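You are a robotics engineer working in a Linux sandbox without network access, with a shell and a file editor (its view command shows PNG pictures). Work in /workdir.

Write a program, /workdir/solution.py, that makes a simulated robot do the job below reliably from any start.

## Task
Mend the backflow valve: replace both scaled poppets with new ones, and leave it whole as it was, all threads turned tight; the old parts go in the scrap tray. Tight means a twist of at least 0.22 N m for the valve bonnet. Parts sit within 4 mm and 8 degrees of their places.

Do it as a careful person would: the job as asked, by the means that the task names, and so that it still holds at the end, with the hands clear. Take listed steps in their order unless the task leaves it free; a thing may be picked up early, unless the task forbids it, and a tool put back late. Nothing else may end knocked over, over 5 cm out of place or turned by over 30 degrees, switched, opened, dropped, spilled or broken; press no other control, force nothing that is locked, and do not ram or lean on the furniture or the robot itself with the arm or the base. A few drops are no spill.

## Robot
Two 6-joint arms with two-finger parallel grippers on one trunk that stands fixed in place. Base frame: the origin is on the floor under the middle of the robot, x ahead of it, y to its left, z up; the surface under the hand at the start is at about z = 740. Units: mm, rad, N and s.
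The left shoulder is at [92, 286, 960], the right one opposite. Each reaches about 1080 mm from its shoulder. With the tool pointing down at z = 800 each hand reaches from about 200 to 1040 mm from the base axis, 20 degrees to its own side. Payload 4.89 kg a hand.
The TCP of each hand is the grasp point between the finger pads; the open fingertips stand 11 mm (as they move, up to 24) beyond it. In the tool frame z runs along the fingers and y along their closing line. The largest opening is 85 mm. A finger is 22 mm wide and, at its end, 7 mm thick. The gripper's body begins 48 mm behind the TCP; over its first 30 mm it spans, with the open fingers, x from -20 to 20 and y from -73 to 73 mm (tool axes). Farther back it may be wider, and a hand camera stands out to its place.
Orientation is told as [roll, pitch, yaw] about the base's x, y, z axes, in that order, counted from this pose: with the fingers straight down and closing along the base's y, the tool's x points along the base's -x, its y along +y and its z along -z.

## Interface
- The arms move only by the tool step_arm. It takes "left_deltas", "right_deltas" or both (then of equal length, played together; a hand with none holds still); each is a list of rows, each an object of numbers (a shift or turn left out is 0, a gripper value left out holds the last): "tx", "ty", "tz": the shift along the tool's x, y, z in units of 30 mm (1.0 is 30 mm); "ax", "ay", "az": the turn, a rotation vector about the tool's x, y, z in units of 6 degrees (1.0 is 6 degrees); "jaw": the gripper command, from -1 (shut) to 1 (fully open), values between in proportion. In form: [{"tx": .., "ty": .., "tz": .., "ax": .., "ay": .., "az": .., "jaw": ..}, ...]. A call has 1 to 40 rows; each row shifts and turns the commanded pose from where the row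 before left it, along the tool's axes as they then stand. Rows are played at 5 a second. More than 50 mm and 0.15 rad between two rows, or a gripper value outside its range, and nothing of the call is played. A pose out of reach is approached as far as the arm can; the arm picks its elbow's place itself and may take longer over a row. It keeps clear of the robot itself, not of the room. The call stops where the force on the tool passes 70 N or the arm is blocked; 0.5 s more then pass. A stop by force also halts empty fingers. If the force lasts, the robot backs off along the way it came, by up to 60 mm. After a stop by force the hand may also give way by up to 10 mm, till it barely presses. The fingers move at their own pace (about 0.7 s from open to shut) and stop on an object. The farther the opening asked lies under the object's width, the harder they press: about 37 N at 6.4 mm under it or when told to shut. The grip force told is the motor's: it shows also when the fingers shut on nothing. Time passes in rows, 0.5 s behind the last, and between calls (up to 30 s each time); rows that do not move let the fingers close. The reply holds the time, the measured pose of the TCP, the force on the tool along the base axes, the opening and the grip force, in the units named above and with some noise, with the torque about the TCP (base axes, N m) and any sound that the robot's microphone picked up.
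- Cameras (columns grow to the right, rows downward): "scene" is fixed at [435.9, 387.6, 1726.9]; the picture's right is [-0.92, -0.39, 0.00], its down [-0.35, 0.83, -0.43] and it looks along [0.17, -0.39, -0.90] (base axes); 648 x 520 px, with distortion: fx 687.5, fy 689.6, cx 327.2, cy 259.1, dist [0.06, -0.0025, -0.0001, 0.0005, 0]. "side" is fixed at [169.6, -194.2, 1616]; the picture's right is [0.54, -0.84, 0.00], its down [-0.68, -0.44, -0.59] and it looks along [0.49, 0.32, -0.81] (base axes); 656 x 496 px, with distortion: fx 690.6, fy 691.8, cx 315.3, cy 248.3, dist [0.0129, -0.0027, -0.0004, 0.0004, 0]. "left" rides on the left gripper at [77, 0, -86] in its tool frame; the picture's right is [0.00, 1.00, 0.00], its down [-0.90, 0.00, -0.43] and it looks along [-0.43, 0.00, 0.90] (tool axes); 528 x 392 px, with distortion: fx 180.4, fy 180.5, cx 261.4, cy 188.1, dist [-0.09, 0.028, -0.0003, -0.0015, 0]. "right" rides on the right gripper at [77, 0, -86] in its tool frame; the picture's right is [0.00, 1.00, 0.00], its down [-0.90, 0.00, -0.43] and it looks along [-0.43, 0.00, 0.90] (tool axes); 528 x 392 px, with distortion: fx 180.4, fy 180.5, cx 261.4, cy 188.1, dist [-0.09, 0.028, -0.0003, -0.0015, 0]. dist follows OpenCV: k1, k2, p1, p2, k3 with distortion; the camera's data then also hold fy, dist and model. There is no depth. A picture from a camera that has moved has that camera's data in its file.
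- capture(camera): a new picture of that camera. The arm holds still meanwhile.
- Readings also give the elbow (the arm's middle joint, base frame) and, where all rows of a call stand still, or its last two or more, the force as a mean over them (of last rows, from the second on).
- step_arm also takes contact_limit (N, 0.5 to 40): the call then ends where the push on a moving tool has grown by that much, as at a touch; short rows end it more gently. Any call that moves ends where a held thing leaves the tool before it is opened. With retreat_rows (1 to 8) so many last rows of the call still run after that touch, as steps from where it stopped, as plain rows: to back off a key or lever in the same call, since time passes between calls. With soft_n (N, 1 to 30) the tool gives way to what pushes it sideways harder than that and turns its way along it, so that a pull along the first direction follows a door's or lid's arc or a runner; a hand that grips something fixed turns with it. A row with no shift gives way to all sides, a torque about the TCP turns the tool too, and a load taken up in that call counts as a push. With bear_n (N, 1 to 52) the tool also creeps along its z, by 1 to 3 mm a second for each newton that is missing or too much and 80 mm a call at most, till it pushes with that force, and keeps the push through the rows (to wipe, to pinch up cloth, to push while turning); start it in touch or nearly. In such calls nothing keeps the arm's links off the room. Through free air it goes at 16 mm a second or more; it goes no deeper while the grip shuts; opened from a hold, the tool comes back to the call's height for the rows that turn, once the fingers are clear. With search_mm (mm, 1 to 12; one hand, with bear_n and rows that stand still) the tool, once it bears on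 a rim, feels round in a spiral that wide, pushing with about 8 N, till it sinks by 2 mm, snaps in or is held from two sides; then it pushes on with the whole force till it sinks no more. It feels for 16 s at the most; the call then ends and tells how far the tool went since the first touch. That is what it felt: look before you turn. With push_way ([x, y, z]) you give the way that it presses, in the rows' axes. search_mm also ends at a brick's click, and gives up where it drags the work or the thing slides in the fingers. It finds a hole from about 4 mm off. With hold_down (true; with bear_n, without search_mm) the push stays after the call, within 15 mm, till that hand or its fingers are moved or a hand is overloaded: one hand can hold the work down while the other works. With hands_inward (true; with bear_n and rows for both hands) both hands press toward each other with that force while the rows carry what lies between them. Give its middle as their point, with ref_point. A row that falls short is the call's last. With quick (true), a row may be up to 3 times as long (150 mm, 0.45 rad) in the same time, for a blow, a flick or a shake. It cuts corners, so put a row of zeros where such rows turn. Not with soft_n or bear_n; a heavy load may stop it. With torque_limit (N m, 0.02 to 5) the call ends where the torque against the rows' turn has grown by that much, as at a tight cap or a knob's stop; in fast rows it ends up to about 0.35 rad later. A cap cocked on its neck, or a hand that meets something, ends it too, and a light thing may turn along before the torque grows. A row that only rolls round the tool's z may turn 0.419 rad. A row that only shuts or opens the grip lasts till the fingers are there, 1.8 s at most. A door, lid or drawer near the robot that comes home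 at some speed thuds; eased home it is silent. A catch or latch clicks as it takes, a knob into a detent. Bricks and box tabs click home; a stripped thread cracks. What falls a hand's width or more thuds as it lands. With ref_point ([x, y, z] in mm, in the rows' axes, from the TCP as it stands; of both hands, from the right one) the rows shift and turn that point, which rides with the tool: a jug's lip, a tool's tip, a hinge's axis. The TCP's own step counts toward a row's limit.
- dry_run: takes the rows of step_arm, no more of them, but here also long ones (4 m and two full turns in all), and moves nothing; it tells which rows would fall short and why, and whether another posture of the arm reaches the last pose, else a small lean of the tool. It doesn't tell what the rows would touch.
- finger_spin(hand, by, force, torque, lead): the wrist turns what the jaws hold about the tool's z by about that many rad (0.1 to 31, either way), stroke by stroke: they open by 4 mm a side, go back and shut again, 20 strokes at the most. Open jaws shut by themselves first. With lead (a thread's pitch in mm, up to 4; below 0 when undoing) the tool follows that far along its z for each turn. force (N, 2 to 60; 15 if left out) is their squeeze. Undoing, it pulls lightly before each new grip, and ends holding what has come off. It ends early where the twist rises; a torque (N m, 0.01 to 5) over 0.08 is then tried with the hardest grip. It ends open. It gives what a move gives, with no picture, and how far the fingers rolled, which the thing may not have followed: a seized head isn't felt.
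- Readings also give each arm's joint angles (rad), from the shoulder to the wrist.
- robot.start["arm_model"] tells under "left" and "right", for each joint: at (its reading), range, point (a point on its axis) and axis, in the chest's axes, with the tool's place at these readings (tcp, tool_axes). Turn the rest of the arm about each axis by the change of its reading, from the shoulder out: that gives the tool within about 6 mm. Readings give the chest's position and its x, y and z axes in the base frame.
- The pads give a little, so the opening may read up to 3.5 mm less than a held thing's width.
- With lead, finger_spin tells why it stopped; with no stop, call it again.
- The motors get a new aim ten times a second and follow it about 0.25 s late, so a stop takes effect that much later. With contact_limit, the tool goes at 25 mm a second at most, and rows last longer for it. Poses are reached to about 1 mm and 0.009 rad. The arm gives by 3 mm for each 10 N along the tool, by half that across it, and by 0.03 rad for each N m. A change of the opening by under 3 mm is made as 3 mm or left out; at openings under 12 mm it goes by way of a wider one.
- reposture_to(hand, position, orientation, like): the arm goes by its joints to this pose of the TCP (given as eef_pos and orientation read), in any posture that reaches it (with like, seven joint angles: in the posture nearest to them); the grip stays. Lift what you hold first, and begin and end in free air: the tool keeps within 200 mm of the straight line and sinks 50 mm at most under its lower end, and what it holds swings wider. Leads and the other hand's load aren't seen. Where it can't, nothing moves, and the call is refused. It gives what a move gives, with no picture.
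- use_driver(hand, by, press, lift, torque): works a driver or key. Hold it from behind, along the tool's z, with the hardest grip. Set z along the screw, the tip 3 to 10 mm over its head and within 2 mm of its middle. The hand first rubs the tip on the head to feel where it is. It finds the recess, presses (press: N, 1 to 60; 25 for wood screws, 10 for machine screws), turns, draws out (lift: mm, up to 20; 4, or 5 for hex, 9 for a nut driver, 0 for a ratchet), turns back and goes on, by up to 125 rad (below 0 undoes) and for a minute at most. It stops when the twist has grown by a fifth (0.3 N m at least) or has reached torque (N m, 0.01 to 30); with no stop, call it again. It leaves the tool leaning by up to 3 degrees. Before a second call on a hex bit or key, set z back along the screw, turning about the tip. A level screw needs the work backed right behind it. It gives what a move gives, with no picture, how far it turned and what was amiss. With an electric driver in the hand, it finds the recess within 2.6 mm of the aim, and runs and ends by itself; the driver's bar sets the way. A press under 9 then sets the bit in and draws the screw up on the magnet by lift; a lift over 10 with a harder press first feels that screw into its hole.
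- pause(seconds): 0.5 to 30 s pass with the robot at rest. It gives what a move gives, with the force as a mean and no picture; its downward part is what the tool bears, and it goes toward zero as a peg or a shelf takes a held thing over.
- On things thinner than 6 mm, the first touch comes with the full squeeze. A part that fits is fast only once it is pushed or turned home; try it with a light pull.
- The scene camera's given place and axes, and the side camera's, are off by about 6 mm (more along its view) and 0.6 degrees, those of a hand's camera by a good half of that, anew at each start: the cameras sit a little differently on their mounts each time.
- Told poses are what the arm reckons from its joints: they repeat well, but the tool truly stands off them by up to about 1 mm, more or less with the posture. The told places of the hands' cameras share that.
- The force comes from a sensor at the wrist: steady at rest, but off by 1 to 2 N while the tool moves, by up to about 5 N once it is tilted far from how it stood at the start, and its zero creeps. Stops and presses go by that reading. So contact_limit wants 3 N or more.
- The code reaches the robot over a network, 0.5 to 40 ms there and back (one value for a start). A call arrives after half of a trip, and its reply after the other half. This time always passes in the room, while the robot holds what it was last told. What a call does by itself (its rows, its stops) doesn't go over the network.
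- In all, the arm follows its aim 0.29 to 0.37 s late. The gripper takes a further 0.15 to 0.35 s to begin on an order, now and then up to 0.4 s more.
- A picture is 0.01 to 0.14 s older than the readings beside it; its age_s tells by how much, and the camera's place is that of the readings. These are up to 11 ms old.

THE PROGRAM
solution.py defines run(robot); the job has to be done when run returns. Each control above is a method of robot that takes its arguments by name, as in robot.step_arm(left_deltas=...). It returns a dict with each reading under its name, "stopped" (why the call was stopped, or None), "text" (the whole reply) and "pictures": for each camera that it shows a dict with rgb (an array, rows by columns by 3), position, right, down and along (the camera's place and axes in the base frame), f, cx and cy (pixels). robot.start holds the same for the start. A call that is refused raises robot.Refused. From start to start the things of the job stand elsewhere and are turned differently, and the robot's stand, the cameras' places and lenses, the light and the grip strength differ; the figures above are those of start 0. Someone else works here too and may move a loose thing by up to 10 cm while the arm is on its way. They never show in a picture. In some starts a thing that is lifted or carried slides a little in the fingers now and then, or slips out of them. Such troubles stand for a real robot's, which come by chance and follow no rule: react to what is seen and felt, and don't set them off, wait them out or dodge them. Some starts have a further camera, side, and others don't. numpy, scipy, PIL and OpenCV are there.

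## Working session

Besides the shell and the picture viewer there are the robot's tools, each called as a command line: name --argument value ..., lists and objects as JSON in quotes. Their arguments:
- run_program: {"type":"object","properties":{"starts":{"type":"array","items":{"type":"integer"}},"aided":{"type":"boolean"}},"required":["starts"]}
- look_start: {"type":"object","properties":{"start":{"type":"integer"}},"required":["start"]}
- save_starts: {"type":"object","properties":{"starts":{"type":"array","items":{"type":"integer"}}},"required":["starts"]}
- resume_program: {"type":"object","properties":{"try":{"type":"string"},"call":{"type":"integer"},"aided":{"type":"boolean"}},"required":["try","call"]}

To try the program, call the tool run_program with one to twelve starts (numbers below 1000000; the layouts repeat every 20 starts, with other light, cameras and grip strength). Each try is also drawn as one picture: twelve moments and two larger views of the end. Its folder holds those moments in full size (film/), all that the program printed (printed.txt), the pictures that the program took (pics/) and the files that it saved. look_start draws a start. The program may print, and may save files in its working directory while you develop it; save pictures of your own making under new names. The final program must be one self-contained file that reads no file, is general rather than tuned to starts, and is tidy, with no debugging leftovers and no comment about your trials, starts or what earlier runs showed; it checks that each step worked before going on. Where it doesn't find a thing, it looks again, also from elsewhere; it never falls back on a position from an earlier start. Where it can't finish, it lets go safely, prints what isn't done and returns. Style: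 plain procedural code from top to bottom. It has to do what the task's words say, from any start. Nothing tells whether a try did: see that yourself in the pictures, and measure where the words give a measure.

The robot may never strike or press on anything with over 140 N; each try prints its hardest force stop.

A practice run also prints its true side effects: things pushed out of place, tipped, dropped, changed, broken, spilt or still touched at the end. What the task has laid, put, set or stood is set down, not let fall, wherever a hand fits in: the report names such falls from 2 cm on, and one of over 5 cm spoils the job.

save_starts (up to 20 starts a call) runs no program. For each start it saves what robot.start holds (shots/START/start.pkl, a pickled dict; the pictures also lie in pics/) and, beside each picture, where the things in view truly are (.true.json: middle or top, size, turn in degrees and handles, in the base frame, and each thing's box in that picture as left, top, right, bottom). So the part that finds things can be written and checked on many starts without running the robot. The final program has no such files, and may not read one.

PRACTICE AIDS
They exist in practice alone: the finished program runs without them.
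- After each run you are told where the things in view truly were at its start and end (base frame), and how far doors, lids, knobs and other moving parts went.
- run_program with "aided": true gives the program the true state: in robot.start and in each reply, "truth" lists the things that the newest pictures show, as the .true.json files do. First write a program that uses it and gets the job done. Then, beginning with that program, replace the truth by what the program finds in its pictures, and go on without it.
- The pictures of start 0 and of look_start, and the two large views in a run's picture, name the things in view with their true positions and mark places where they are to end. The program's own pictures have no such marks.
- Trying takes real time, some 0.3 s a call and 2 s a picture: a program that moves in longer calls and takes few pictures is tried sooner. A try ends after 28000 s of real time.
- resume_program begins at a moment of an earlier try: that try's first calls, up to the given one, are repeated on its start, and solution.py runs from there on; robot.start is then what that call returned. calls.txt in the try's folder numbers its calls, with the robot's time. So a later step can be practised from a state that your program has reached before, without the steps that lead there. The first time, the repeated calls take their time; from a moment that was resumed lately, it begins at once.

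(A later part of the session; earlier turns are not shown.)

```bash
cd /workdir; mkdir -p tmp; cat > tmp/mont.py <<'E'
import pickle,cv2,numpy as np,sys
for cam in ['scene','side','right','left']:
    ims=[]
    for i in range(20):
        s=pickle.load(open(f'shots/{i}/start.pkl','rb'))
        im=s['pictures'][cam]['rgb'][:,:,::-1]
        im=cv2.resize(im,(400,310),interpolation=cv2.INTER_AREA)
        cv2.putText(im,str(i),(5,20),0,0.7,(0,255,255),2)
        ims.append(im)
    cv2.imwrite(f'tmp/m_{cam}.png',np.vstack([np.hstack(ims[r*5:r*5+5]) for r in range(4)]))
E
python3 tmp/mont.py; python3 -c "
import pickle
for i in range(20):
    s=pickle.load(open(f'shots/{i}/start.pkl','rb'))
    print(i,[(c,p['rgb'].shape[:2],p['f'],p['position'].tolist() if c in('scene','side') else p['dist'].tolist()) for c,p in s['pictures'].items()])
"
```

```text
0 [('scene', (520, 648), 687.5, [435.9, 387.6, 1726.9]), ('right', (392, 528), 180.4, [-0.09, 0.028, -0.0003, -0.0015, 0.0]), ('left', (392, 528), 180.4, [-0.09, 0.028, -0.0003, -0.0015, 0.0]), ('side', (496, 656), 690.6, [169.6, -194.2, 1616.0])]
1 [('scene', (520, 648), 608.0, [229.9, -10.2, 1808.8]), ('right', (392, 528), 180.4, [-0.09, 0.028, -0.0003, -0.0015, 0.0]), ('left', (392, 528), 180.4, [-0.09, 0.028, -0.0003, -0.0015, 0.0]), ('side', (496, 656), 690.6, [-29.6, -623.4, 1410.5])]
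2 [('scene', (520, 648), 468.3, [359.4, -45.9, 1812.2]), ('right', (392, 528), 180.4, [-0.09, 0.028, -0.0003, -0.0015, 0.0]), ('left', (392, 528), 180.4, [-0.09, 0.028, -0.0003, -0.0015, 0.0]), ('side', (496, 656), 546.0, [723.5, -672.9, 1473.4])]
3 [('scene', (520, 648), 687.5, [447.1, -166.8, 1732.4]), ('right', (392, 528), 180.4, [-0.09, 0.028, -0.0003, -0.0015, 0.0]), ('left', (392, 528), 180.4, [-0.09, 0.028, -0.0003, -0.0015, 0.0]), ('side', (496, 656), 527.9, [1049.4, 373.0, 1591.1])]
4 [('scene', (520, 648), 556.6, [394.4, 143.4, 1776.4]), ('right', (392, 528), 180.4, [-0.09, 0.028, -0.0003, -0.0015, 0.0]), ('left', (392, 528), 180.4, [-0.09, 0.028, -0.0003, -0.0015, 0.0]), ('side', (496, 656), 690.6, [165.7, -796.1, 2245.8])]
5 [('scene', (520, 648), 596.0, [381.4, 69.9, 1776.6]), ('right', (392, 528), 180.4, [-0.09, 0.028, -0.0003, -0.0015, 0.0]), ('left', (392, 528), 180.4, [-0.09, 0.028, -0.0003, -0.0015, 0.0]), ('side', (496, 656), 510.3, [1001.0, -483.8, 1645.3])]
6 [('scene', (520, 648), 575.8, [498.5, -106.2, 1771.5]), ('right', (392, 528), 180.4, [-0.09, 0.028, -0.0003, -0.0015, 0.0]), ('left', (392, 528), 180.4, [-0.09, 0.028, -0.0003, -0.0015, 0.0]), ('side', (496, 656), 468.9, [1038.0, -294.3, 1596.8])]
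7 [('scene', (520, 648), 602.3, [377.4, -92.1, 1709.8]), ('right', (392, 528), 180.4, [-0.09, 0.028, -0.0003, -0.0015, 0.0]), ('left', (392, 528), 180.4, [-0.09, 0.028, -0.0003, -0.0015, 0.0]), ('side', (496, 656), 545.4, [836.7, 486.8, 1569.0])]
8 [('scene', (520, 648), 600.5, [329.7, -121.9, 1713.5]), ('right', (392, 528), 180.4, [-0.09, 0.028, -0.0003, -0.0015, 0.0]), ('left', (392, 528), 180.4, [-0.09, 0.028, -0.0003, -0.0015, 0.0]), ('side', (496, 656), 690.6, [242.6, -899.1, 1579.1])]
9 [('scene', (520, 648), 644.2, [474.2, 263.3, 1765.0]), ('right', (392, 528), 180.4, [-0.09, 0.028, -0.0003, -0.0015, 0.0]), ('left', (392, 528), 180.4, [-0.09, 0.028, -0.0003, -0.0015, 0.0]), ('side', (496, 656), 690.6, [76.7, -709.4, 1565.7])]
10 [('scene', (520, 648), 687.5, [409.1, -215.5, 1835.6]), ('right', (392, 528), 180.4, [-0.09, 0.028, -0.0003, -0.0015, 0.0]), ('left', (392, 528), 180.4, [-0.09, 0.028, -0.0003, -0.0015, 0.0]), ('side', (496, 656), 579.0, [299.0, -757.4, 1411.4])]
11 [('scene', (520, 648), 560.9, [364.5, 38.9, 1770.0]), ('right', (392, 528), 180.4, [-0.09, 0.028, -0.0003, -0.0015, 0.0]), ('left', (392, 528), 180.4, [-0.09, 0.028, -0.0003, -0.0015, 0.0]), ('side', (496, 656), 598.7, [869.0, -414.0, 1631.5])]
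12 [('scene', (520, 648), 496.1, [766.3, -34.7, 1828.5]), ('right', (392, 528), 180.4, [-0.09, 0.028, -0.0003, -0.0015, 0.0]), ('left', (392, 528), 180.4, [-0.09, 0.028, -0.0003, -0.0015, 0.0]), ('side', (496, 656), 652.6, [-6.1, -708.0, 1217.8])]
13 [('scene', (520, 648), 687.5, [328.0, 110.2, 1757.7]), ('right', (392, 528), 180.4, [-0.09, 0.028, -0.0003, -0.0015, 0.0]), ('left', (392, 528), 180.4, [-0.09, 0.028, -0.0003, -0.0015, 0.0]), ('side', (496, 656), 552.3, [546.8, -664.6, 1516.7])]
14 [('scene', (520, 648), 526.3, [324.1, -140.5, 1712.5]), ('right', (392, 528), 180.4, [-0.09, 0.028, -0.0003, -0.0015, 0.0]), ('left', (392, 528), 180.4, [-0.09, 0.028, -0.0003, -0.0015, 0.0]), ('side', (496, 656), 690.6, [-105.8, -725.2, 1543.3])]
15 [('scene', (520, 648), 687.5, [362.2, 16.9, 1780.8]), ('right', (392, 528), 180.4, [-0.09, 0.028, -0.0003, -0.0015, 0.0]), ('left', (392, 528), 180.4, [-0.09, 0.028, -0.0003, -0.0015, 0.0]), ('side', (496, 656), 674.8, [96.0, -645.4, 1390.0])]
16 [('scene', (520, 648), 640.6, [501.7, 225.6, 1729.1]), ('right', (392, 528), 180.4, [-0.09, 0.028, -0.0003, -0.0015, 0.0]), ('left', (392, 528), 180.4, [-0.09, 0.028, -0.0003, -0.0015, 0.0]), ('side', (496, 656), 690.6, [467.6, -600.8, 1507.3])]
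17 [('scene', (520, 648), 491.3, [628.3, -112.1, 1760.4]), ('right', (392, 528), 180.4, [-0.09, 0.028, -0.0003, -0.0015, 0.0]), ('left', (392, 528), 180.4, [-0.09, 0.028, -0.0003, -0.0015, 0.0]), ('side', (496, 656), 636.3, [235.5, -742.5, 1078.6])]
18 [('scene', (520, 648), 622.8, [285.1, 185.1, 1682.4]), ('right', (392, 528), 180.4, [-0.09, 0.028, -0.0003, -0.0015, 0.0]), ('left', (392, 528), 180.4, [-0.09, 0.028, -0.0003, -0.0015, 0.0]), ('side', (496, 656), 690.6, [169.9, -845.6, 1523.8])]
19 [('scene', (520, 648), 559.9, [416.6, 63.8, 1829.2]), ('right', (392, 528), 180.4, [-0.09, 0.028, -0.0003, -0.0015, 0.0]), ('left', (392, 528), 180.4, [-0.09, 0.028, -0.0003, -0.0015, 0.0]), ('side', (496, 656), 620.7, [298.3, -653.7, 1491.9])]
```

View /workdir/tmp/m_scene.png

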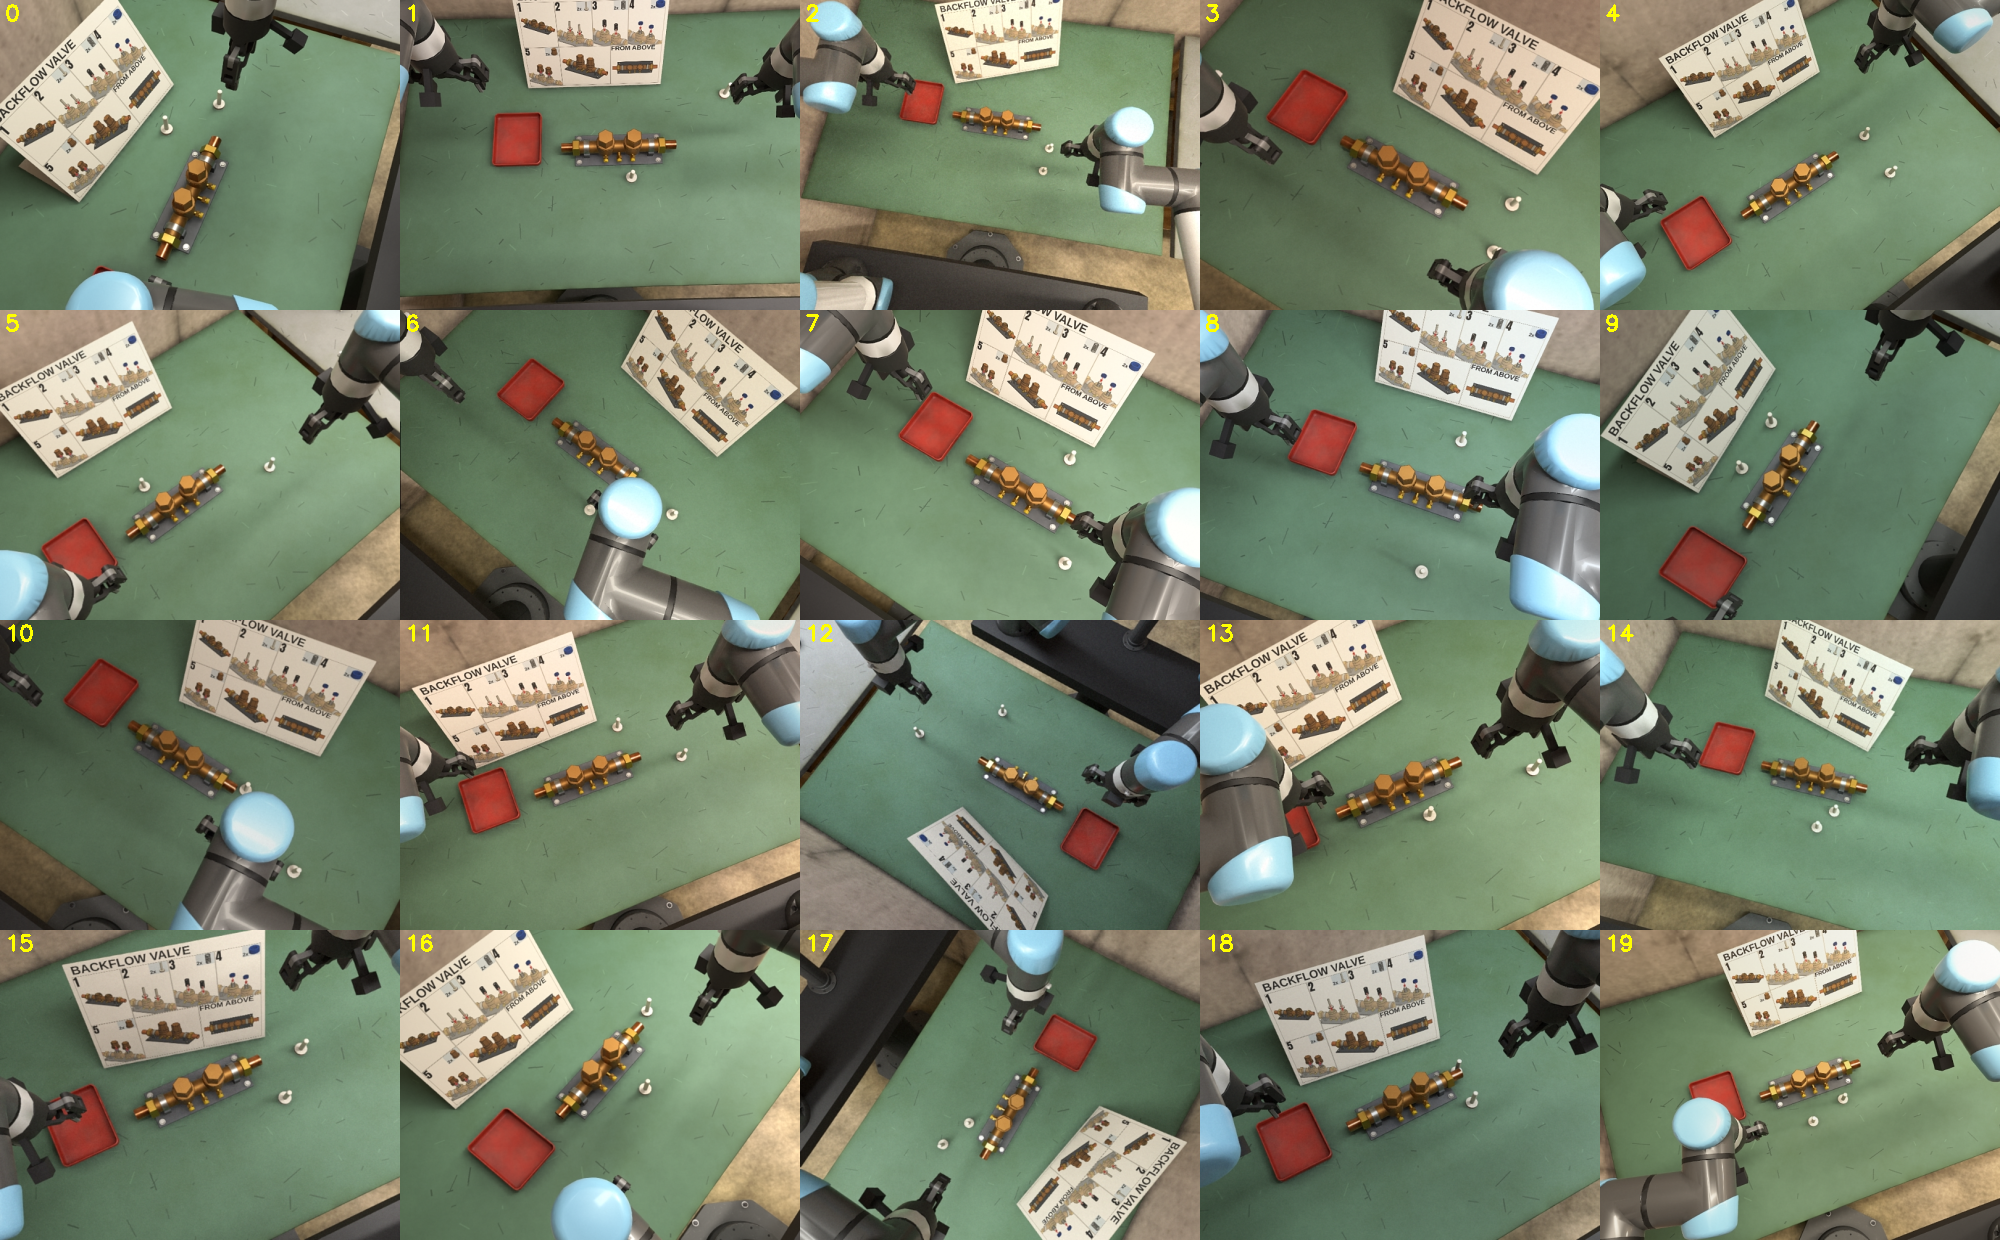

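```bash
cd /workdir; cat > tmp/crop.py <<'E'
import cv2,sys
f=sys.argv[1]; x0,y0,x1,y1=map(int,sys.argv[2:6]); k=float(sys.argv[6]); out=sys.argv[7] if len(sys.argv)>7 else 'tmp/c.png'
im=cv2.imread(f)[y0:y1,x0:x1]
cv2.imwrite(out,cv2.resize(im,None,fx=k,fy=k,interpolation=cv2.INTER_CUBIC))
E
python3 tmp/crop.py shots/15/pics/000_scene.png 90 0 450 240 4 tmp/c.png; python3 tmp/crop.py shots/15/pics/000_scene.png 190 170 520 340 4 tmp/c2.png
```

```text
(no output)
```

View /workdir/tmp/c.png

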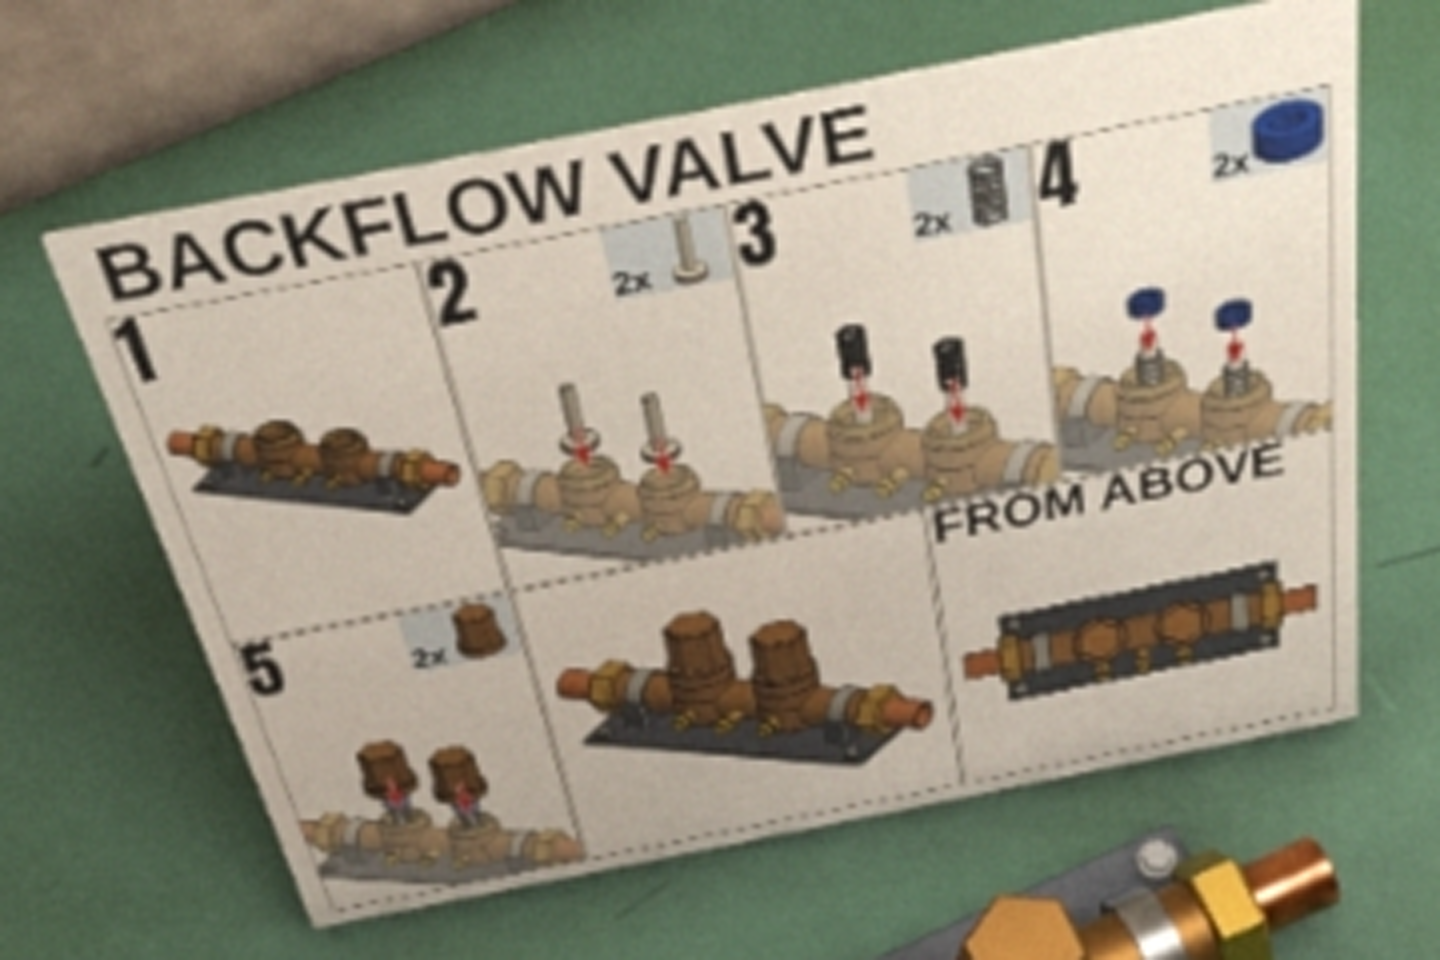

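View /workdir/tmp/c2.png

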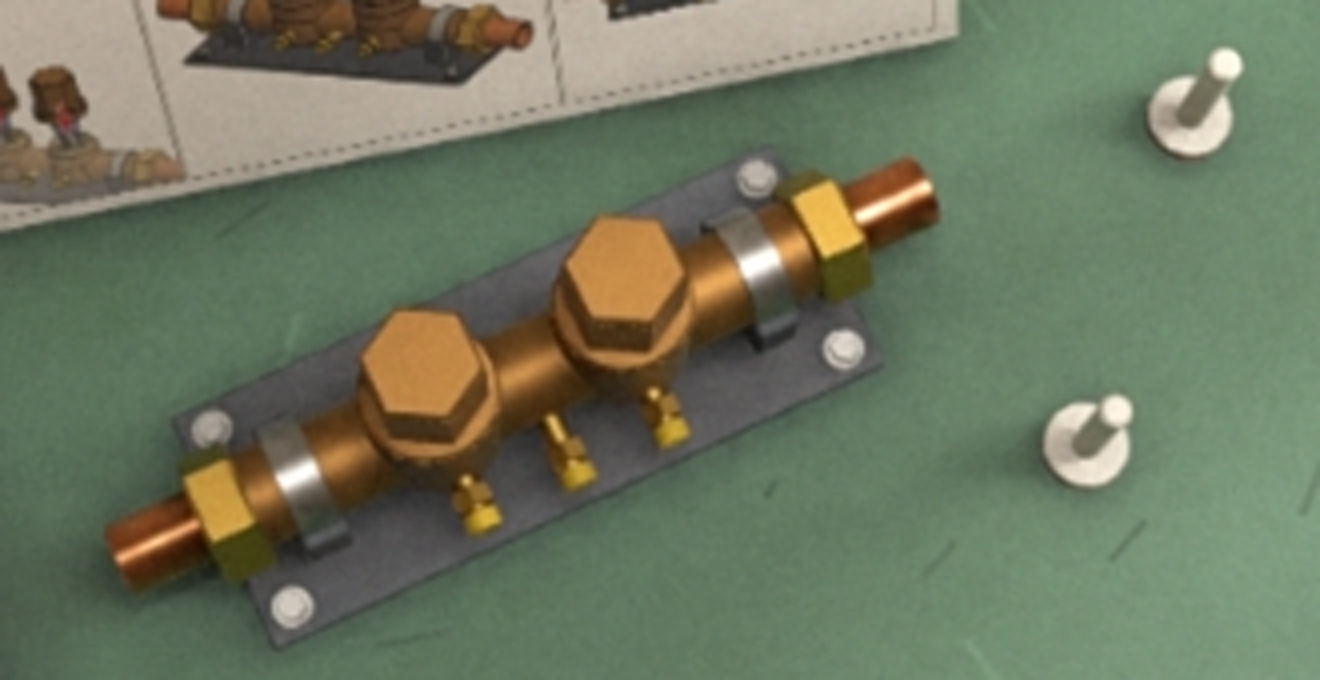

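```bash
cd /workdir; cat > tmp/base.py <<'E'
import numpy as np, cv2, pickle
from scipy.spatial.transform import Rotation as Rot

R0 = np.diag([-1.0, 1.0, -1.0])
S = {}

def note(r):
    S['r'] = r
    return r

def pose(h):
    r = S['r']
    return np.array(r[h + '_eef_pos'], float), Rot.from_euler('xyz', r[h + '_orientation']).as_matrix() @ R0

def down(yaw, pitch=0.0):
    return (Rot.from_euler('z', yaw) * Rot.from_euler('y', pitch)).as_matrix() @ R0

def rows_to(p, R, p1, R1, step=40.0, turn=0.14):
    rv = Rot.from_matrix(R.T @ R1).as_rotvec()
    n = max(1, int(np.ceil(max(np.linalg.norm(p1 - p) / step, np.linalg.norm(rv) / turn))))
    rows = []
    for i in range(n):
        Ri = R @ Rot.from_rotvec(rv * i / n).as_matrix()
        t = Ri.T @ (p1 - p) / n / 30
        a = rv / n / np.radians(6)
        rows.append(dict(tx=t[0], ty=t[1], tz=t[2], ax=a[0], ay=a[1], az=a[2]))
    return [{k: float(v) for k, v in r.items()} for r in rows]

def show(tag, h):
    r = S['r']
    print(tag, 't', r['clock'], 'p', r[h + '_eef_pos'], 'o', r[h + '_orientation'], 'F', r[h + '_contact_force'], 'T', r[h + '_torque'], 'w', r[h + '_grip_width'], 'g', r[h + '_grasp_force'], 'stop', r['stopped'], 'pics', list(r.get('pictures', {})))

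def extra():
    t = S['r']['text'].split('\n')
    print('   |', ' / '.join(l for l in t if not l.startswith(('left_', 'right_', 'chest', 'clock'))))

def move(h, p1, R1=None, step=40.0, jaw=None, tag='move', **kw):
    p, R = pose(h)
    rows = rows_to(p, R, np.array(p1, float), R if R1 is None else R1, step)
    if jaw is not None:
        rows[0]['jaw'] = jaw / 42.5 - 1
    while rows:
        note(S['robot'].step_arm(**{h + '_deltas': rows[:40]}, **kw))
        rows = rows[40:]
    show(tag, h); extra()

def grip(h, w):
    note(S['robot'].step_arm(**{h + '_deltas': [{'jaw': w / 42.5 - 1}]}))
    show('grip %s' % w, h); extra()

def snap(c, name=None):
    r = S['robot'].capture(camera=c)
    if name:
        pickle.dump(r, open(name + '.pkl', 'wb'))
    if 'truth' in r:
        for t in r['truth']:
            print('     ', t)
    return r
E
cat > tmp/e1.py <<'E'

def run(robot):
    S['robot'] = robot
    note(robot.start)
    print(robot.start['truth'])
    h = 'right'
    b = np.array([595., 36, 860])
    move(h, b + [0, 0, 100], down(0))
    print(S['r']['text'])
    r = snap(h, 'a'); print(r['text']); print(r.keys())
    move(h, b + [0, 0, 30], down(0), jaw=60)
    snap(h, 'b')
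    move(h, b + [0, 0, -12], down(0), contact_limit=8)
    snap(h, 'c')
    grip(h, 30)
    snap(h, 'd')
    for i in range(3):
        note(robot.finger_spin(hand=h, by=-12, force=40, torque=1.0, lead=-2))
        show('spin', h); extra()
        snap(h, 'e%d' % i)
        snap('side')
        if S['r'][h + '_grasp_force'] > 3: break
E
cat tmp/base.py tmp/e1.py > solution.py
```

```text
(no output)
```

run_program --starts '[0]' --aided true

```text
start 0: the program ran to its end; ended at 204 s after 17 calls; force stops 0; side effects: none; picture: runs/002_start0/film.png
truly, at the start (base frame, mm): poppet middle [733.0, -85.0, 774.0], turned 117.0 degrees; poppet middle [635.0, -213.0, 774.0], turned 69.0 degrees; valve bonnet middle [595.0, 114.0, 831.0], turned -90.0 degrees; valve bonnet middle [595.0, 36.0, 831.0], turned -90.0 degrees; scrap top [635.0, 375.0, 744.0], turned -90.0 degrees; scrap tray middle [635.0, 375.0, 752.0], turned -90.0 degrees; leaflet middle [903.0, -35.0, 873.0], turned -99.0 degrees
truly, at the end (base frame, mm): poppet middle [733.0, -85.0, 774.0], turned 117.0 degrees; poppet middle [635.0, -213.0, 774.0], turned 69.0 degrees; valve bonnet middle [595.0, 114.0, 831.0], turned -90.0 degrees; valve bonnet middle [595.0, 36.0, 837.0], turned 173.0 degrees; scrap top [635.0, 375.0, 744.0], turned -90.0 degrees; leaflet middle [903.0, -35.0, 873.0], turned -99.0 degrees; scrap tray middle [635.0, 375.0, 752.0], turned -90.0 degrees
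p_z': [808.0, 866.0]}
      {'name': 'scrap', 'top': [635.0, 375.0, 744.0], 'size': [134.0, 164.0], 'yaw': -90.0}
      {'name': 'leaflet', 'centre': [903.0, -35.0, 873.0], 'size': [420.0, 193.0, 265.0], 'yaw': -99.0, 'tilt': 0, 'foot_top_z': [740.0, 1005.0]}
      {'name': 'scrap tray', 'centre': [635.0, 375.0, 752.0], 'size': [140.0, 170.0, 25.0], 'yaw': -90.0, 'tilt': 0, 'foot_top_z': [740.0, 765.0]}
spin t 204.4 p [594.1, 36.0, 859.5] o [-0.002, 0.002, 1.443] F [0.6, 0.4, 0.1] T [-0.06, 0.08, 0.0] w 58.5 g 0.1 stop None pics []
   | fingers rolled: -12.008 / strokes: 5
      {'name': 'poppet', 'centre': [733.0, -85.0, 774.0], 'size': [32.0, 32.0, 68.0], 'yaw': 117.0, 'tilt': 0, 'foot_top_z': [740.0, 808.0]}
      {'name': 'poppet', 'centre': [635.0, -213.0, 774.0], 'size': [32.0, 32.0, 68.0], 'yaw': 69.0, 'tilt': 0, 'foot_top_z': [740.0, 808.0]}
      {'name': 'valve bonnet', 'centre': [595.0, 114.0, 831.0], 'size': [53.0, 53.0, 58.0], 'yaw': -90.0, 'tilt': 0, 'foot_top_z': [802.0, 860.0]}
      {'name': 'valve bonnet', 'centre': [595.0, 36.0, 837.0], 'size': [53.0, 53.0, 58.0], 'yaw': 173.0, 'tilt': 0, 'foot_top_z': [808.0, 866.0]}
      {'name': 'scrap', 'top': [635.0, 375.0, 744.0], 'size': [134.0, 164.0], 'yaw': -90.0}
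      {'name': 'leaflet', 'centre': [903.0, -35.0, 873.0], 'size': [420.0, 193.0, 265.0], 'yaw': -99.0, 'tilt': 0, 'foot_top_z': [740.0, 1005.0]}
      {'name': 'scrap tray', 'centre': [635.0, 375.0, 752.0], 'size': [140.0, 170.0, 25.0], 'yaw': -90.0, 'tilt': 0, 'foot_top_z': [740.0, 765.0]}
      {'name': 'poppet', 'centre': [733.0, -85.0, 774.0], 'size': [32.0, 32.0, 68.0], 'yaw': 117.0, 'tilt': 0, 'foot_top_z': [740.0, 808.0]}
      {'name': 'poppet', 'centre': [635.0, -213.0, 774.0], 'size': [32.0, 32.0, 68.0], 'yaw': 69.0, 'tilt': 0, 'foot_top_z': [740.0, 808.0]}
      {'name': 'valve bonnet', 'centre': [595.0, 114.0, 831.0], 'size': [53.0, 53.0, 58.0], 'yaw': -90.0, 'tilt': 0, 'foot_top_z': [802.0, 860.0]}
      {'name': 'valve bonnet', 'centre': [595.0, 36.0, 837.0], 'size': [53.0, 53.0, 58.0], 'yaw': 173.0, 'tilt': 0, 'foot_top_z': [808.0, 866.0]}
      {'name': 'scrap', 'top': [635.0, 375.0, 744.0], 'size': [134.0, 164.0], 'yaw': -90.0}
      {'name': 'leaflet', 'centre': [903.0, -35.0, 873.0], 'size': [420.0, 193.0, 265.0], 'yaw': -99.0, 'tilt': 0, 'foot_top_z': [740.0, 1005.0]}
      {'name': 'scrap tray', 'centre': [635.0, 375.0, 752.0], 'size': [140.0, 170.0, 25.0], 'yaw': -90.0, 'tilt': 0, 'foot_top_z': [740.0, 765.0]}
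```

```bash
cd /workdir; ls runs runs/002_start0 runs/002_start0/pics; grep -v "^      {" runs/002_start0/printed.txt | cut -c1-400; grep "valve bonnet', 'centre': \[595.0, 3" runs/002_start0/printed.txt | cut -c1-200; cat runs/002_start0/calls.txt | cut -c1-200
```

```text
runs:
002_start0

runs/002_start0:
a.pkl
b.pkl
c.pkl
calls.txt
d.pkl
e0.pkl
e1.pkl
e2.pkl
film
film.png
pics
printed.txt
solution.py

runs/002_start0/pics:
000_left.json
000_left.png
000_right.json
000_right.png
000_scene.json
000_scene.png
000_side.json
000_side.png
002_right.json
002_right.png
004_right.json
004_right.png
007_right.json
007_right.png
009_right.json
009_right.png
012_right.json
012_right.png
013_side.json
013_side.png
016_right.json
016_right.png
017_side.json
017_side.png
020_right.json
020_right.png
021_side.json
021_side.png
[{'name': 'poppet', 'centre': [733.0, -85.0, 774.0], 'size': [32.0, 32.0, 68.0], 'yaw': 117.0, 'tilt': 0, 'foot_top_z': [740.0, 808.0]}, {'name': 'poppet', 'centre': [635.0, -213.0, 774.0], 'size': [32.0, 32.0, 68.0], 'yaw': 69.0, 'tilt': 0, 'foot_top_z': [740.0, 808.0]}, {'name': 'valve bonnet', 'centre': [595.0, 114.0, 831.0], 'size': [53.0, 53.0, 58.0], 'yaw': -90.0, 'tilt': 0, 'foot_top_z': [8
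move t 1.7 p [594.6, 36.9, 959.8] o [-0.004, 0.003, 0.0] F [0.6, -0.4, 0.1] T [0.07, 0.08, 0.0] w 85.1 g 0.1 stop None pics []
   | right joints allow a turn about the tool's z of: [2.443, -3.491]
clock: 1.7
left_eef_pos: [524.7, 394.2, 1045.5]
left_orientation: [0.0, 0.0, 0.003]
left_contact_force: [0.0, 0.1, -0.2]
left_torque: [-0.03, 0.01, 0.0]
left_grip_width: 85.1
left_grasp_force: 0.1
left_joint angles: [-0.237, -0.08, 0.0, 1.899, 1.819, 1.571, -0.234]
left_elbow: [28.0, 405.1, 1384.0]
right_eef_pos: [594.6, 36.9, 959.8]
right_orientation: [-0.004, 0.003, 0.0]
right_contact_force: [0.6, -0.4, 0.1]
right_torque: [0.07, 0.08, 0.0]
right_grip_width: 85.1
right_grasp_force: 0.1
right_joint angles: [0.517, 0.541, 0.0, 1.346, 1.881, 1.573, 0.517]
right_elbow: [246.9, -306.1, 1324.0]
right joints allow a turn about the tool's z of: [2.443, -3.491]
chest position: [-0.0, 0.4, 959.9]
chest axes: [[1.0, 0.0001, 0.0], [-0.0001, 1.0, -0.0001], [0.0, 0.0001, 1.0]]
taken
dict_keys(['stopped', 'text', 'taken', 'truth', 'pictures'])
move t 3.4 p [595.2, 35.9, 890.6] o [0.0, -0.005, 0.0] F [0.2, -0.2, -0.1] T [0.04, 0.03, 0.01] w 60.3 g 0.0 stop None pics []
   | right joints allow a turn about the tool's z of: [2.443, -3.491]
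move t 5.8 p [595.5, 35.9, 848.2] o [0.009, 0.0, 0.0] F [0.4, 0.2, 0.0] T [-0.03, 0.06, 0.01] w 60.3 g 0.0 stop None pics []
   | right joints allow a turn about the tool's z of: [2.443, -3.491]
grip 30 t 7.2 p [595.5, 35.8, 848.3] o [0.007, 0.0, 0.0] F [0.4, -0.2, -0.1] T [-0.04, 0.07, 0.01] w 38.9 g 29.8 stop None pics []
   | right joints allow a turn about the tool's z of: [2.443, -3.491]
spin t 65.4 p [594.5, 35.9, 853.1] o [0.009, -0.002, 2.571] F [0.4, 0.2, -0.3] T [-0.03, 0.06, 0.0] w 59.6 g 0.0 stop None pics []
   | fingers rolled: -12.008 / strokes: 5
spin t 133.6 p [594.3, 35.7, 856.6] o [0.005, 0.007, 2.009] F [1.0, -0.2, 0.0] T [0.04, 0.15, 0.0] w 58.5 g 0.0 stop None pics []
   | fingers rolled: -12.008 / strokes: 5
spin t 204.4 p [594.1, 36.0, 859.5] o [-0.002, 0.002, 1.443] F [0.6, 0.4, 0.1] T [-0.06, 0.08, 0.0] w 58.5 g 0.1 stop None pics []
   | fingers rolled: -12.008 / strokes: 5
[{'name': 'poppet', 'centre': [733.0, -85.0, 774.0], 'size': [32.0, 32.0, 68.0], 'yaw': 117.0, 'tilt': 0, 'foot_top_z': [740.0, 808.0]}, {'name': 'poppet', 'centre': [635.0, -213.0, 774.0], 'size': [3
      {'name': 'valve bonnet', 'centre': [595.0, 36.0, 831.0], 'size': [53.0, 53.0, 58.0], 'yaw': -90.0, 'tilt': 0, 'foot_top_z': [802.0, 860.0]}
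      {'name': 'valve bonnet', 'centre': [595.0, 36.0, 831.0], 'size': [53.0, 53.0, 58.0], 'yaw': -90.0, 'tilt': 0, 'foot_top_z': [802.0, 860.0]}
      {'name': 'valve bonnet', 'centre': [595.0, 36.0, 831.0], 'size': [53.0, 53.0, 58.0], 'yaw': -90.0, 'tilt': 0, 'foot_top_z': [802.0, 860.0]}
      {'name': 'valve bonnet', 'centre': [595.0, 36.0, 831.0], 'size': [53.0, 53.0, 58.0], 'yaw': -90.0, 'tilt': 0, 'foot_top_z': [802.0, 860.0]}
      {'name': 'valve bonnet', 'centre': [595.0, 36.0, 835.0], 'size': [53.0, 53.0, 58.0], 'yaw': -123.0, 'tilt': 0, 'foot_top_z': [806.0, 864.0]}
      {'name': 'valve bonnet', 'centre': [595.0, 36.0, 835.0], 'size': [53.0, 53.0, 58.0], 'yaw': -123.0, 'tilt': 0, 'foot_top_z': [806.0, 864.0]}
      {'name': 'valve bonnet', 'centre': [595.0, 36.0, 837.0], 'size': [53.0, 53.0, 58.0], 'yaw': -155.0, 'tilt': 0, 'foot_top_z': [808.0, 866.0]}
      {'name': 'valve bonnet', 'centre': [595.0, 36.0, 837.0], 'size': [53.0, 53.0, 58.0], 'yaw': -155.0, 'tilt': 0, 'foot_top_z': [808.0, 866.0]}
      {'name': 'valve bonnet', 'centre': [595.0, 36.0, 837.0], 'size': [53.0, 53.0, 58.0], 'yaw': 173.0, 'tilt': 0, 'foot_top_z': [808.0, 866.0]}
      {'name': 'valve bonnet', 'centre': [595.0, 36.0, 837.0], 'size': [53.0, 53.0, 58.0], 'yaw': 173.0, 'tilt': 0, 'foot_top_z': [808.0, 866.0]}
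1 1.7 s step_arm
2 1.7 s capture
3 3.4 s step_arm
4 3.4 s capture
5 5.8 s step_arm
6 5.8 s capture
7 7.2 s step_arm
8 7.2 s capture
9 65.4 s finger_spin
10 65.4 s capture
11 65.4 s capture
12 133.6 s finger_spin
13 133.6 s capture
14 133.6 s capture
15 204.4 s finger_spin
16 204.4 s capture
17 204.5 s capture
```

View /workdir/runs/002_start0/film.png

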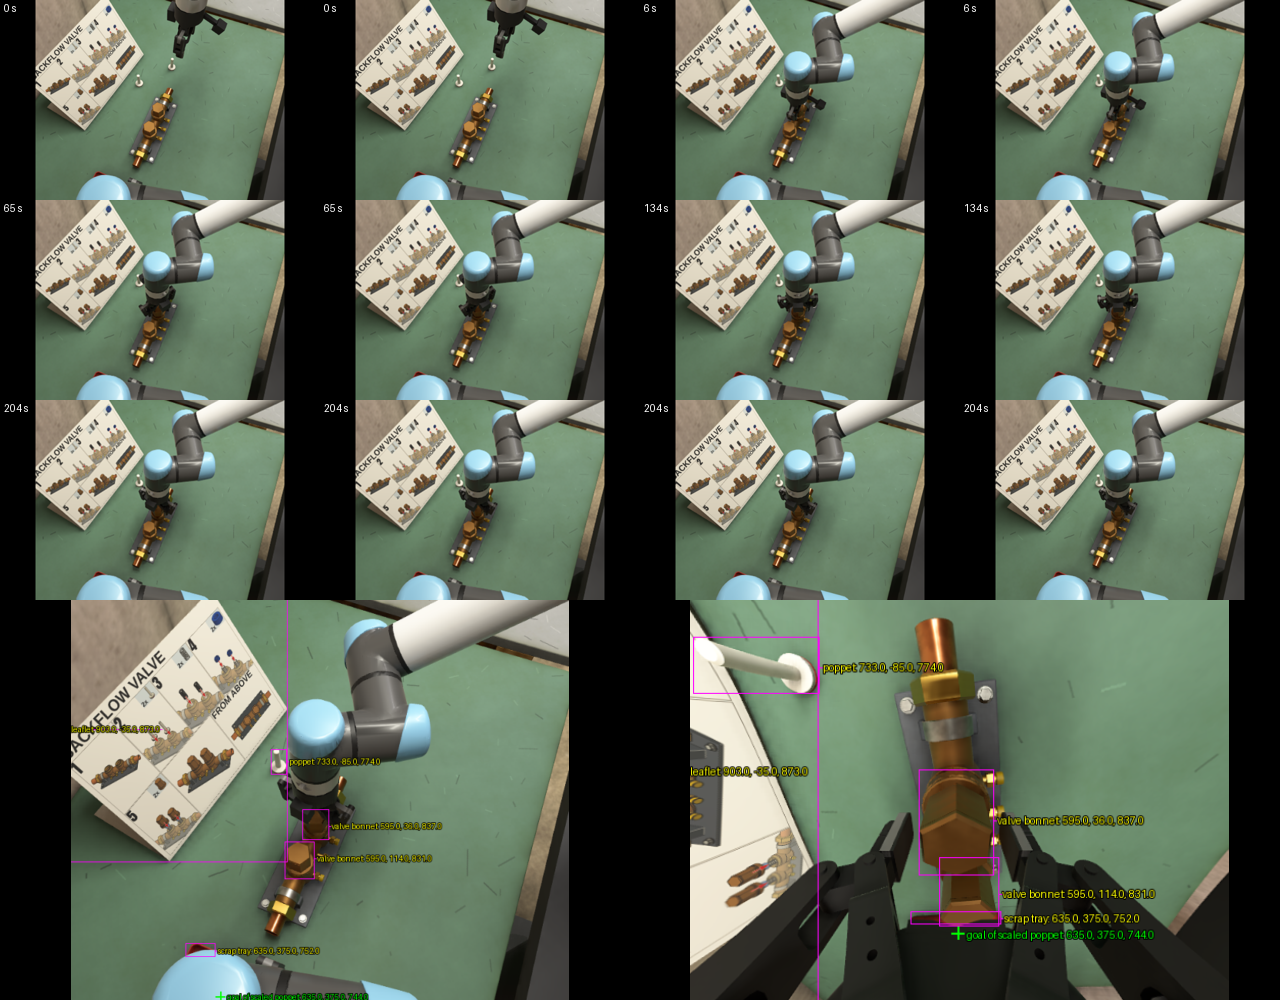

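```bash
cd /workdir; cat > tmp/grid.py <<'E'
import cv2,sys,numpy as np
out=sys.argv[1]; cols=int(sys.argv[2]); k=float(sys.argv[3]); fs=sys.argv[4:]
crop=None
if fs[0].startswith('crop='):
    crop=list(map(int,fs[0][5:].split(','))); fs=fs[1:]
ims=[]
for f in fs:
    im=cv2.imread(f)
    if crop: im=im[crop[1]:crop[3],crop[0]:crop[2]]
    im=cv2.resize(im,None,fx=k,fy=k,interpolation=cv2.INTER_CUBIC if k>1 else cv2.INTER_AREA)
    cv2.putText(im,f.split('/')[-1][:-4],(5,15),0,0.5,(0,255,255),1)
    ims.append(im)
H=max(i.shape[0] for i in ims);W=max(i.shape[1] for i in ims)
ims=[cv2.copyMakeBorder(i,0,H-i.shape[0],0,W-i.shape[1],0) for i in ims]
while len(ims)%cols: ims.append(np.zeros_like(ims[0]))
cv2.imwrite(out,np.vstack([np.hstack(ims[r:r+cols]) for r in range(0,len(ims),cols)]))
E
P=runs/002_start0/pics; python3 tmp/grid.py tmp/g.png 2 1.7 $P/002_right.png $P/004_right.png $P/009_right.png $P/016_right.png; ls -la --time-style=full-iso runs/002_start0 | head -20
```

```text
total 5172
drwxr-xr-x 4 agent agent   4096 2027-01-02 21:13:34.890558792 +0000 .
drwxr-xr-x 3 agent agent   4096 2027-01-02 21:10:14.470551466 +0000 ..
-rw-r--r-- 1 agent agent 622491 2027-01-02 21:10:16.981214799 +0000 a.pkl
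-rw-r--r-- 1 agent agent 622491 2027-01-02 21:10:18.428124563 +0000 b.pkl
-rw-r--r-- 1 agent agent 622491 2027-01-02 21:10:20.518856689 +0000 c.pkl
-rw-r--r-- 1 agent agent    311 1970-01-01 00:00:00.000000000 +0000 calls.txt
-rw-r--r-- 1 agent agent 622491 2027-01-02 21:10:22.300789522 +0000 d.pkl
-rw-r--r-- 1 agent agent 622491 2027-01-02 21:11:24.581544980 +0000 e0.pkl
-rw-r--r-- 1 agent agent 622491 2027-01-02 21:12:21.809914489 +0000 e1.pkl
-rw-r--r-- 1 agent agent 622491 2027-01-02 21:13:22.470558338 +0000 e2.pkl
drwxr-xr-x 2 agent agent   4096 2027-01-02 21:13:34.882558791 +0000 film
-rw-r--r-- 1 agent agent 895808 1970-01-01 00:00:00.000000000 +0000 film.png
drwxr-xr-x 2 agent agent   4096 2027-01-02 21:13:23.101903186 +0000 pics
-rw-r--r-- 1 agent agent  12680 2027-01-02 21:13:23.114558361 +0000 printed.txt
-rw-r--r-- 1 agent agent   2721 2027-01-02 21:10:14.476852029 +0000 solution.py
```

View /workdir/tmp/g.png

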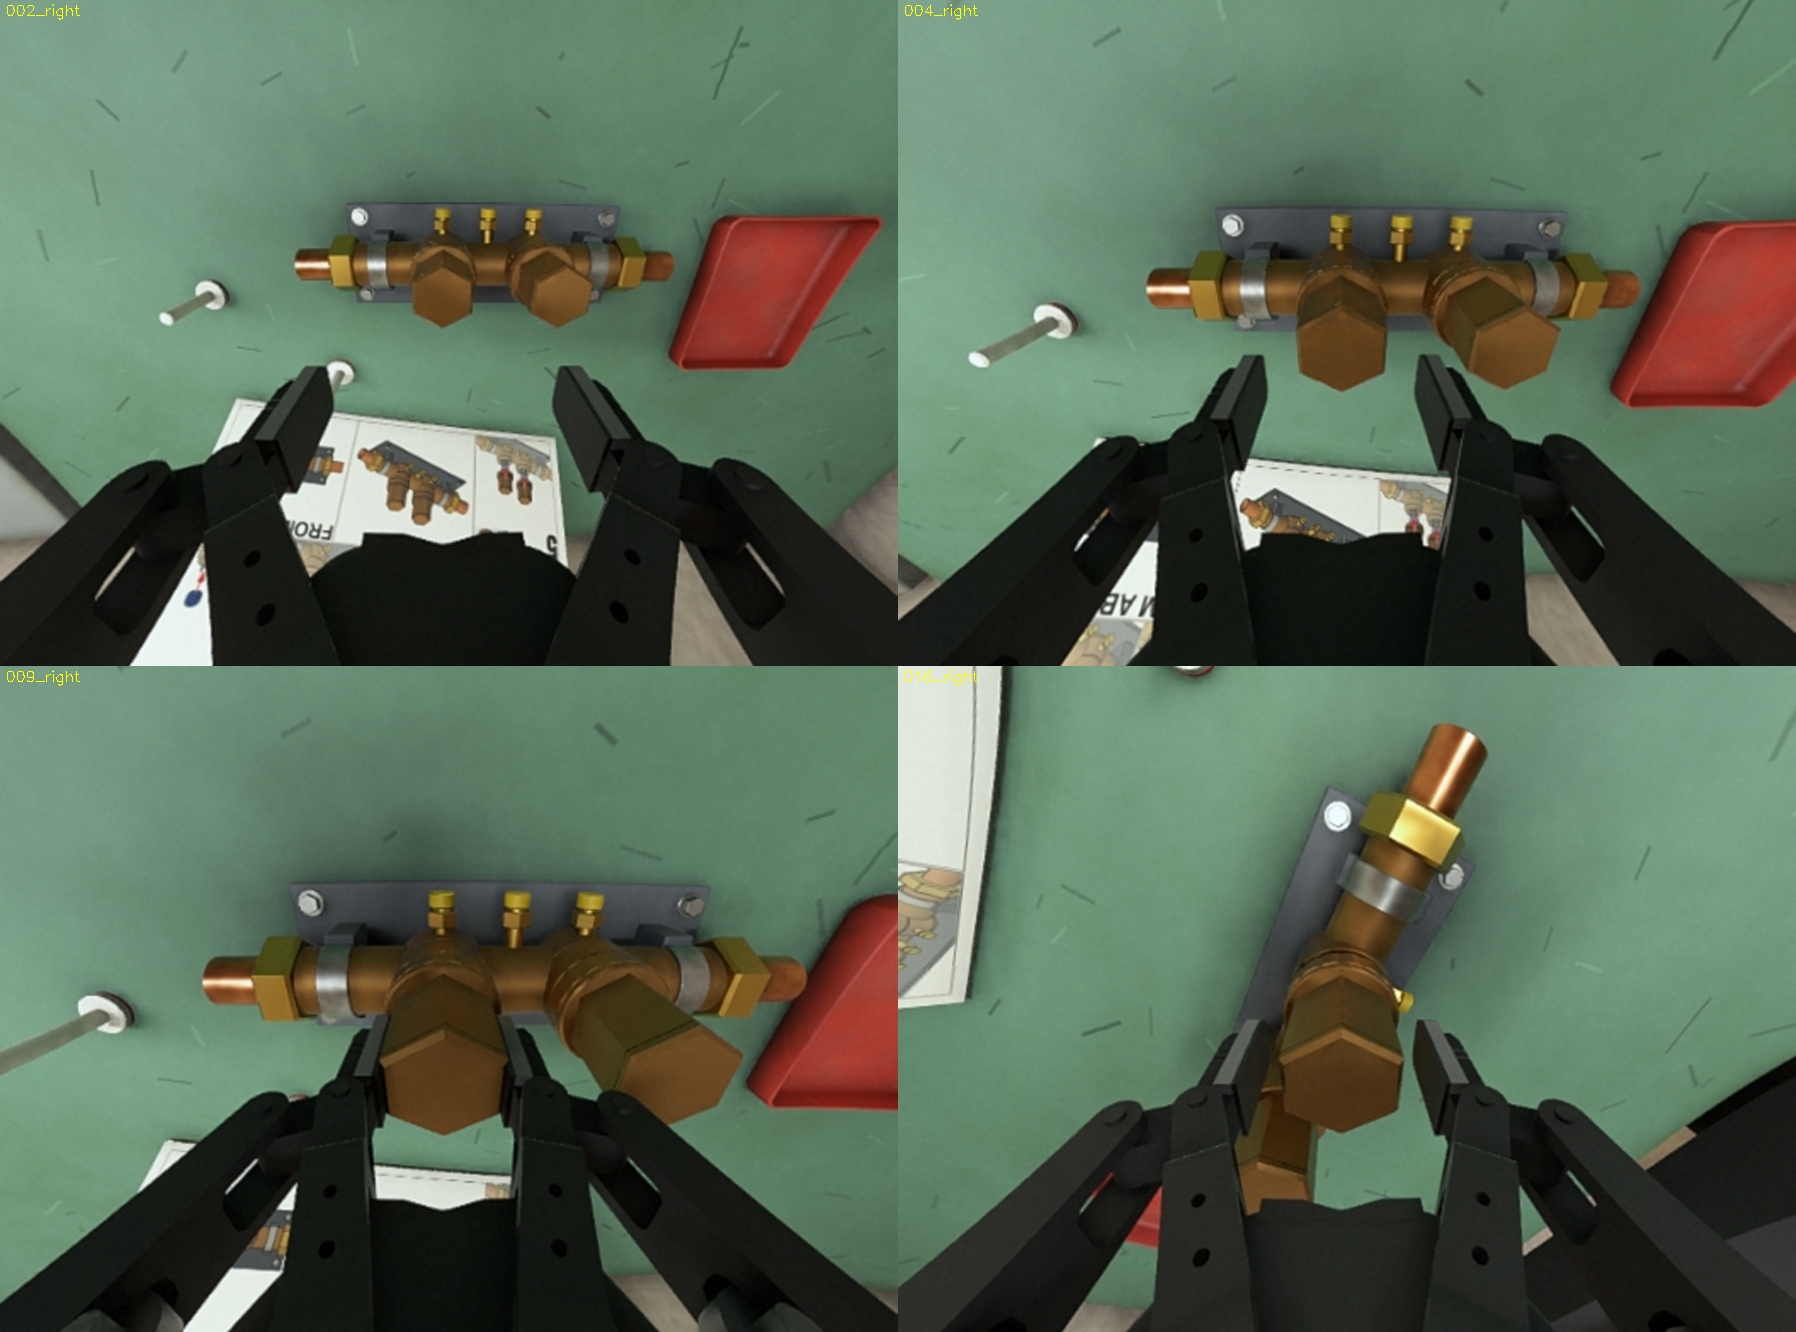

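```bash
cd /workdir; cat > tmp/e2.py <<'E'

def run(robot):
    S['robot'] = robot
    note(robot.pause(seconds=0.5))
    h = 'right'
    show('start', h)
    p, R = pose(h)
    b = np.array([595., 36, 860])
    move(h, b + [0, 0, -8], R)
    grip(h, 30)
    for dz in (2, 2, 3, 5, 10, 20, 30):
        p, R = pose(h)
        move(h, p + [0, 0, dz], R, contact_limit=15)
        note(robot.pause(seconds=0.5)); show('pause', h)
        if S['r'][h + '_contact_force'][2] < -12: return
    snap('side'); snap(h)
    p, R = pose(h)
    move(h, p + [0, 0, 20], down(0))
    snap(h)
    move(h, [450, 36, p[2] + 20], down(0))
    snap(h)
    move(h, [450, 36, 800], down(0))
    move(h, [450, 36, 770], down(0), contact_limit=5)
    grip(h, 60)
    move(h, [450, 36, 900], down(0))
    snap(h)
    move(h, [595, 36, 900], down(0))
    snap(h); snap('side'); snap('scene')
    move(h, [595, 36, 865], down(0))
    snap(h)
    move(h, [560, 36, 865], down(0))
    snap(h)
    move(h, [530, 36, 830], down(0, -0.5))
    snap(h)
    move(h, [560, 36, 900], down(0))
E
cat tmp/base.py tmp/e2.py > solution.py; sed -i "s/            print('     ', t)/            if t['name'] not in ('leaflet','scrap','scrap tray'): print('     ', t)/" tmp/base.py; cat tmp/base.py tmp/e2.py > solution.py
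```

```text
(no output)
```

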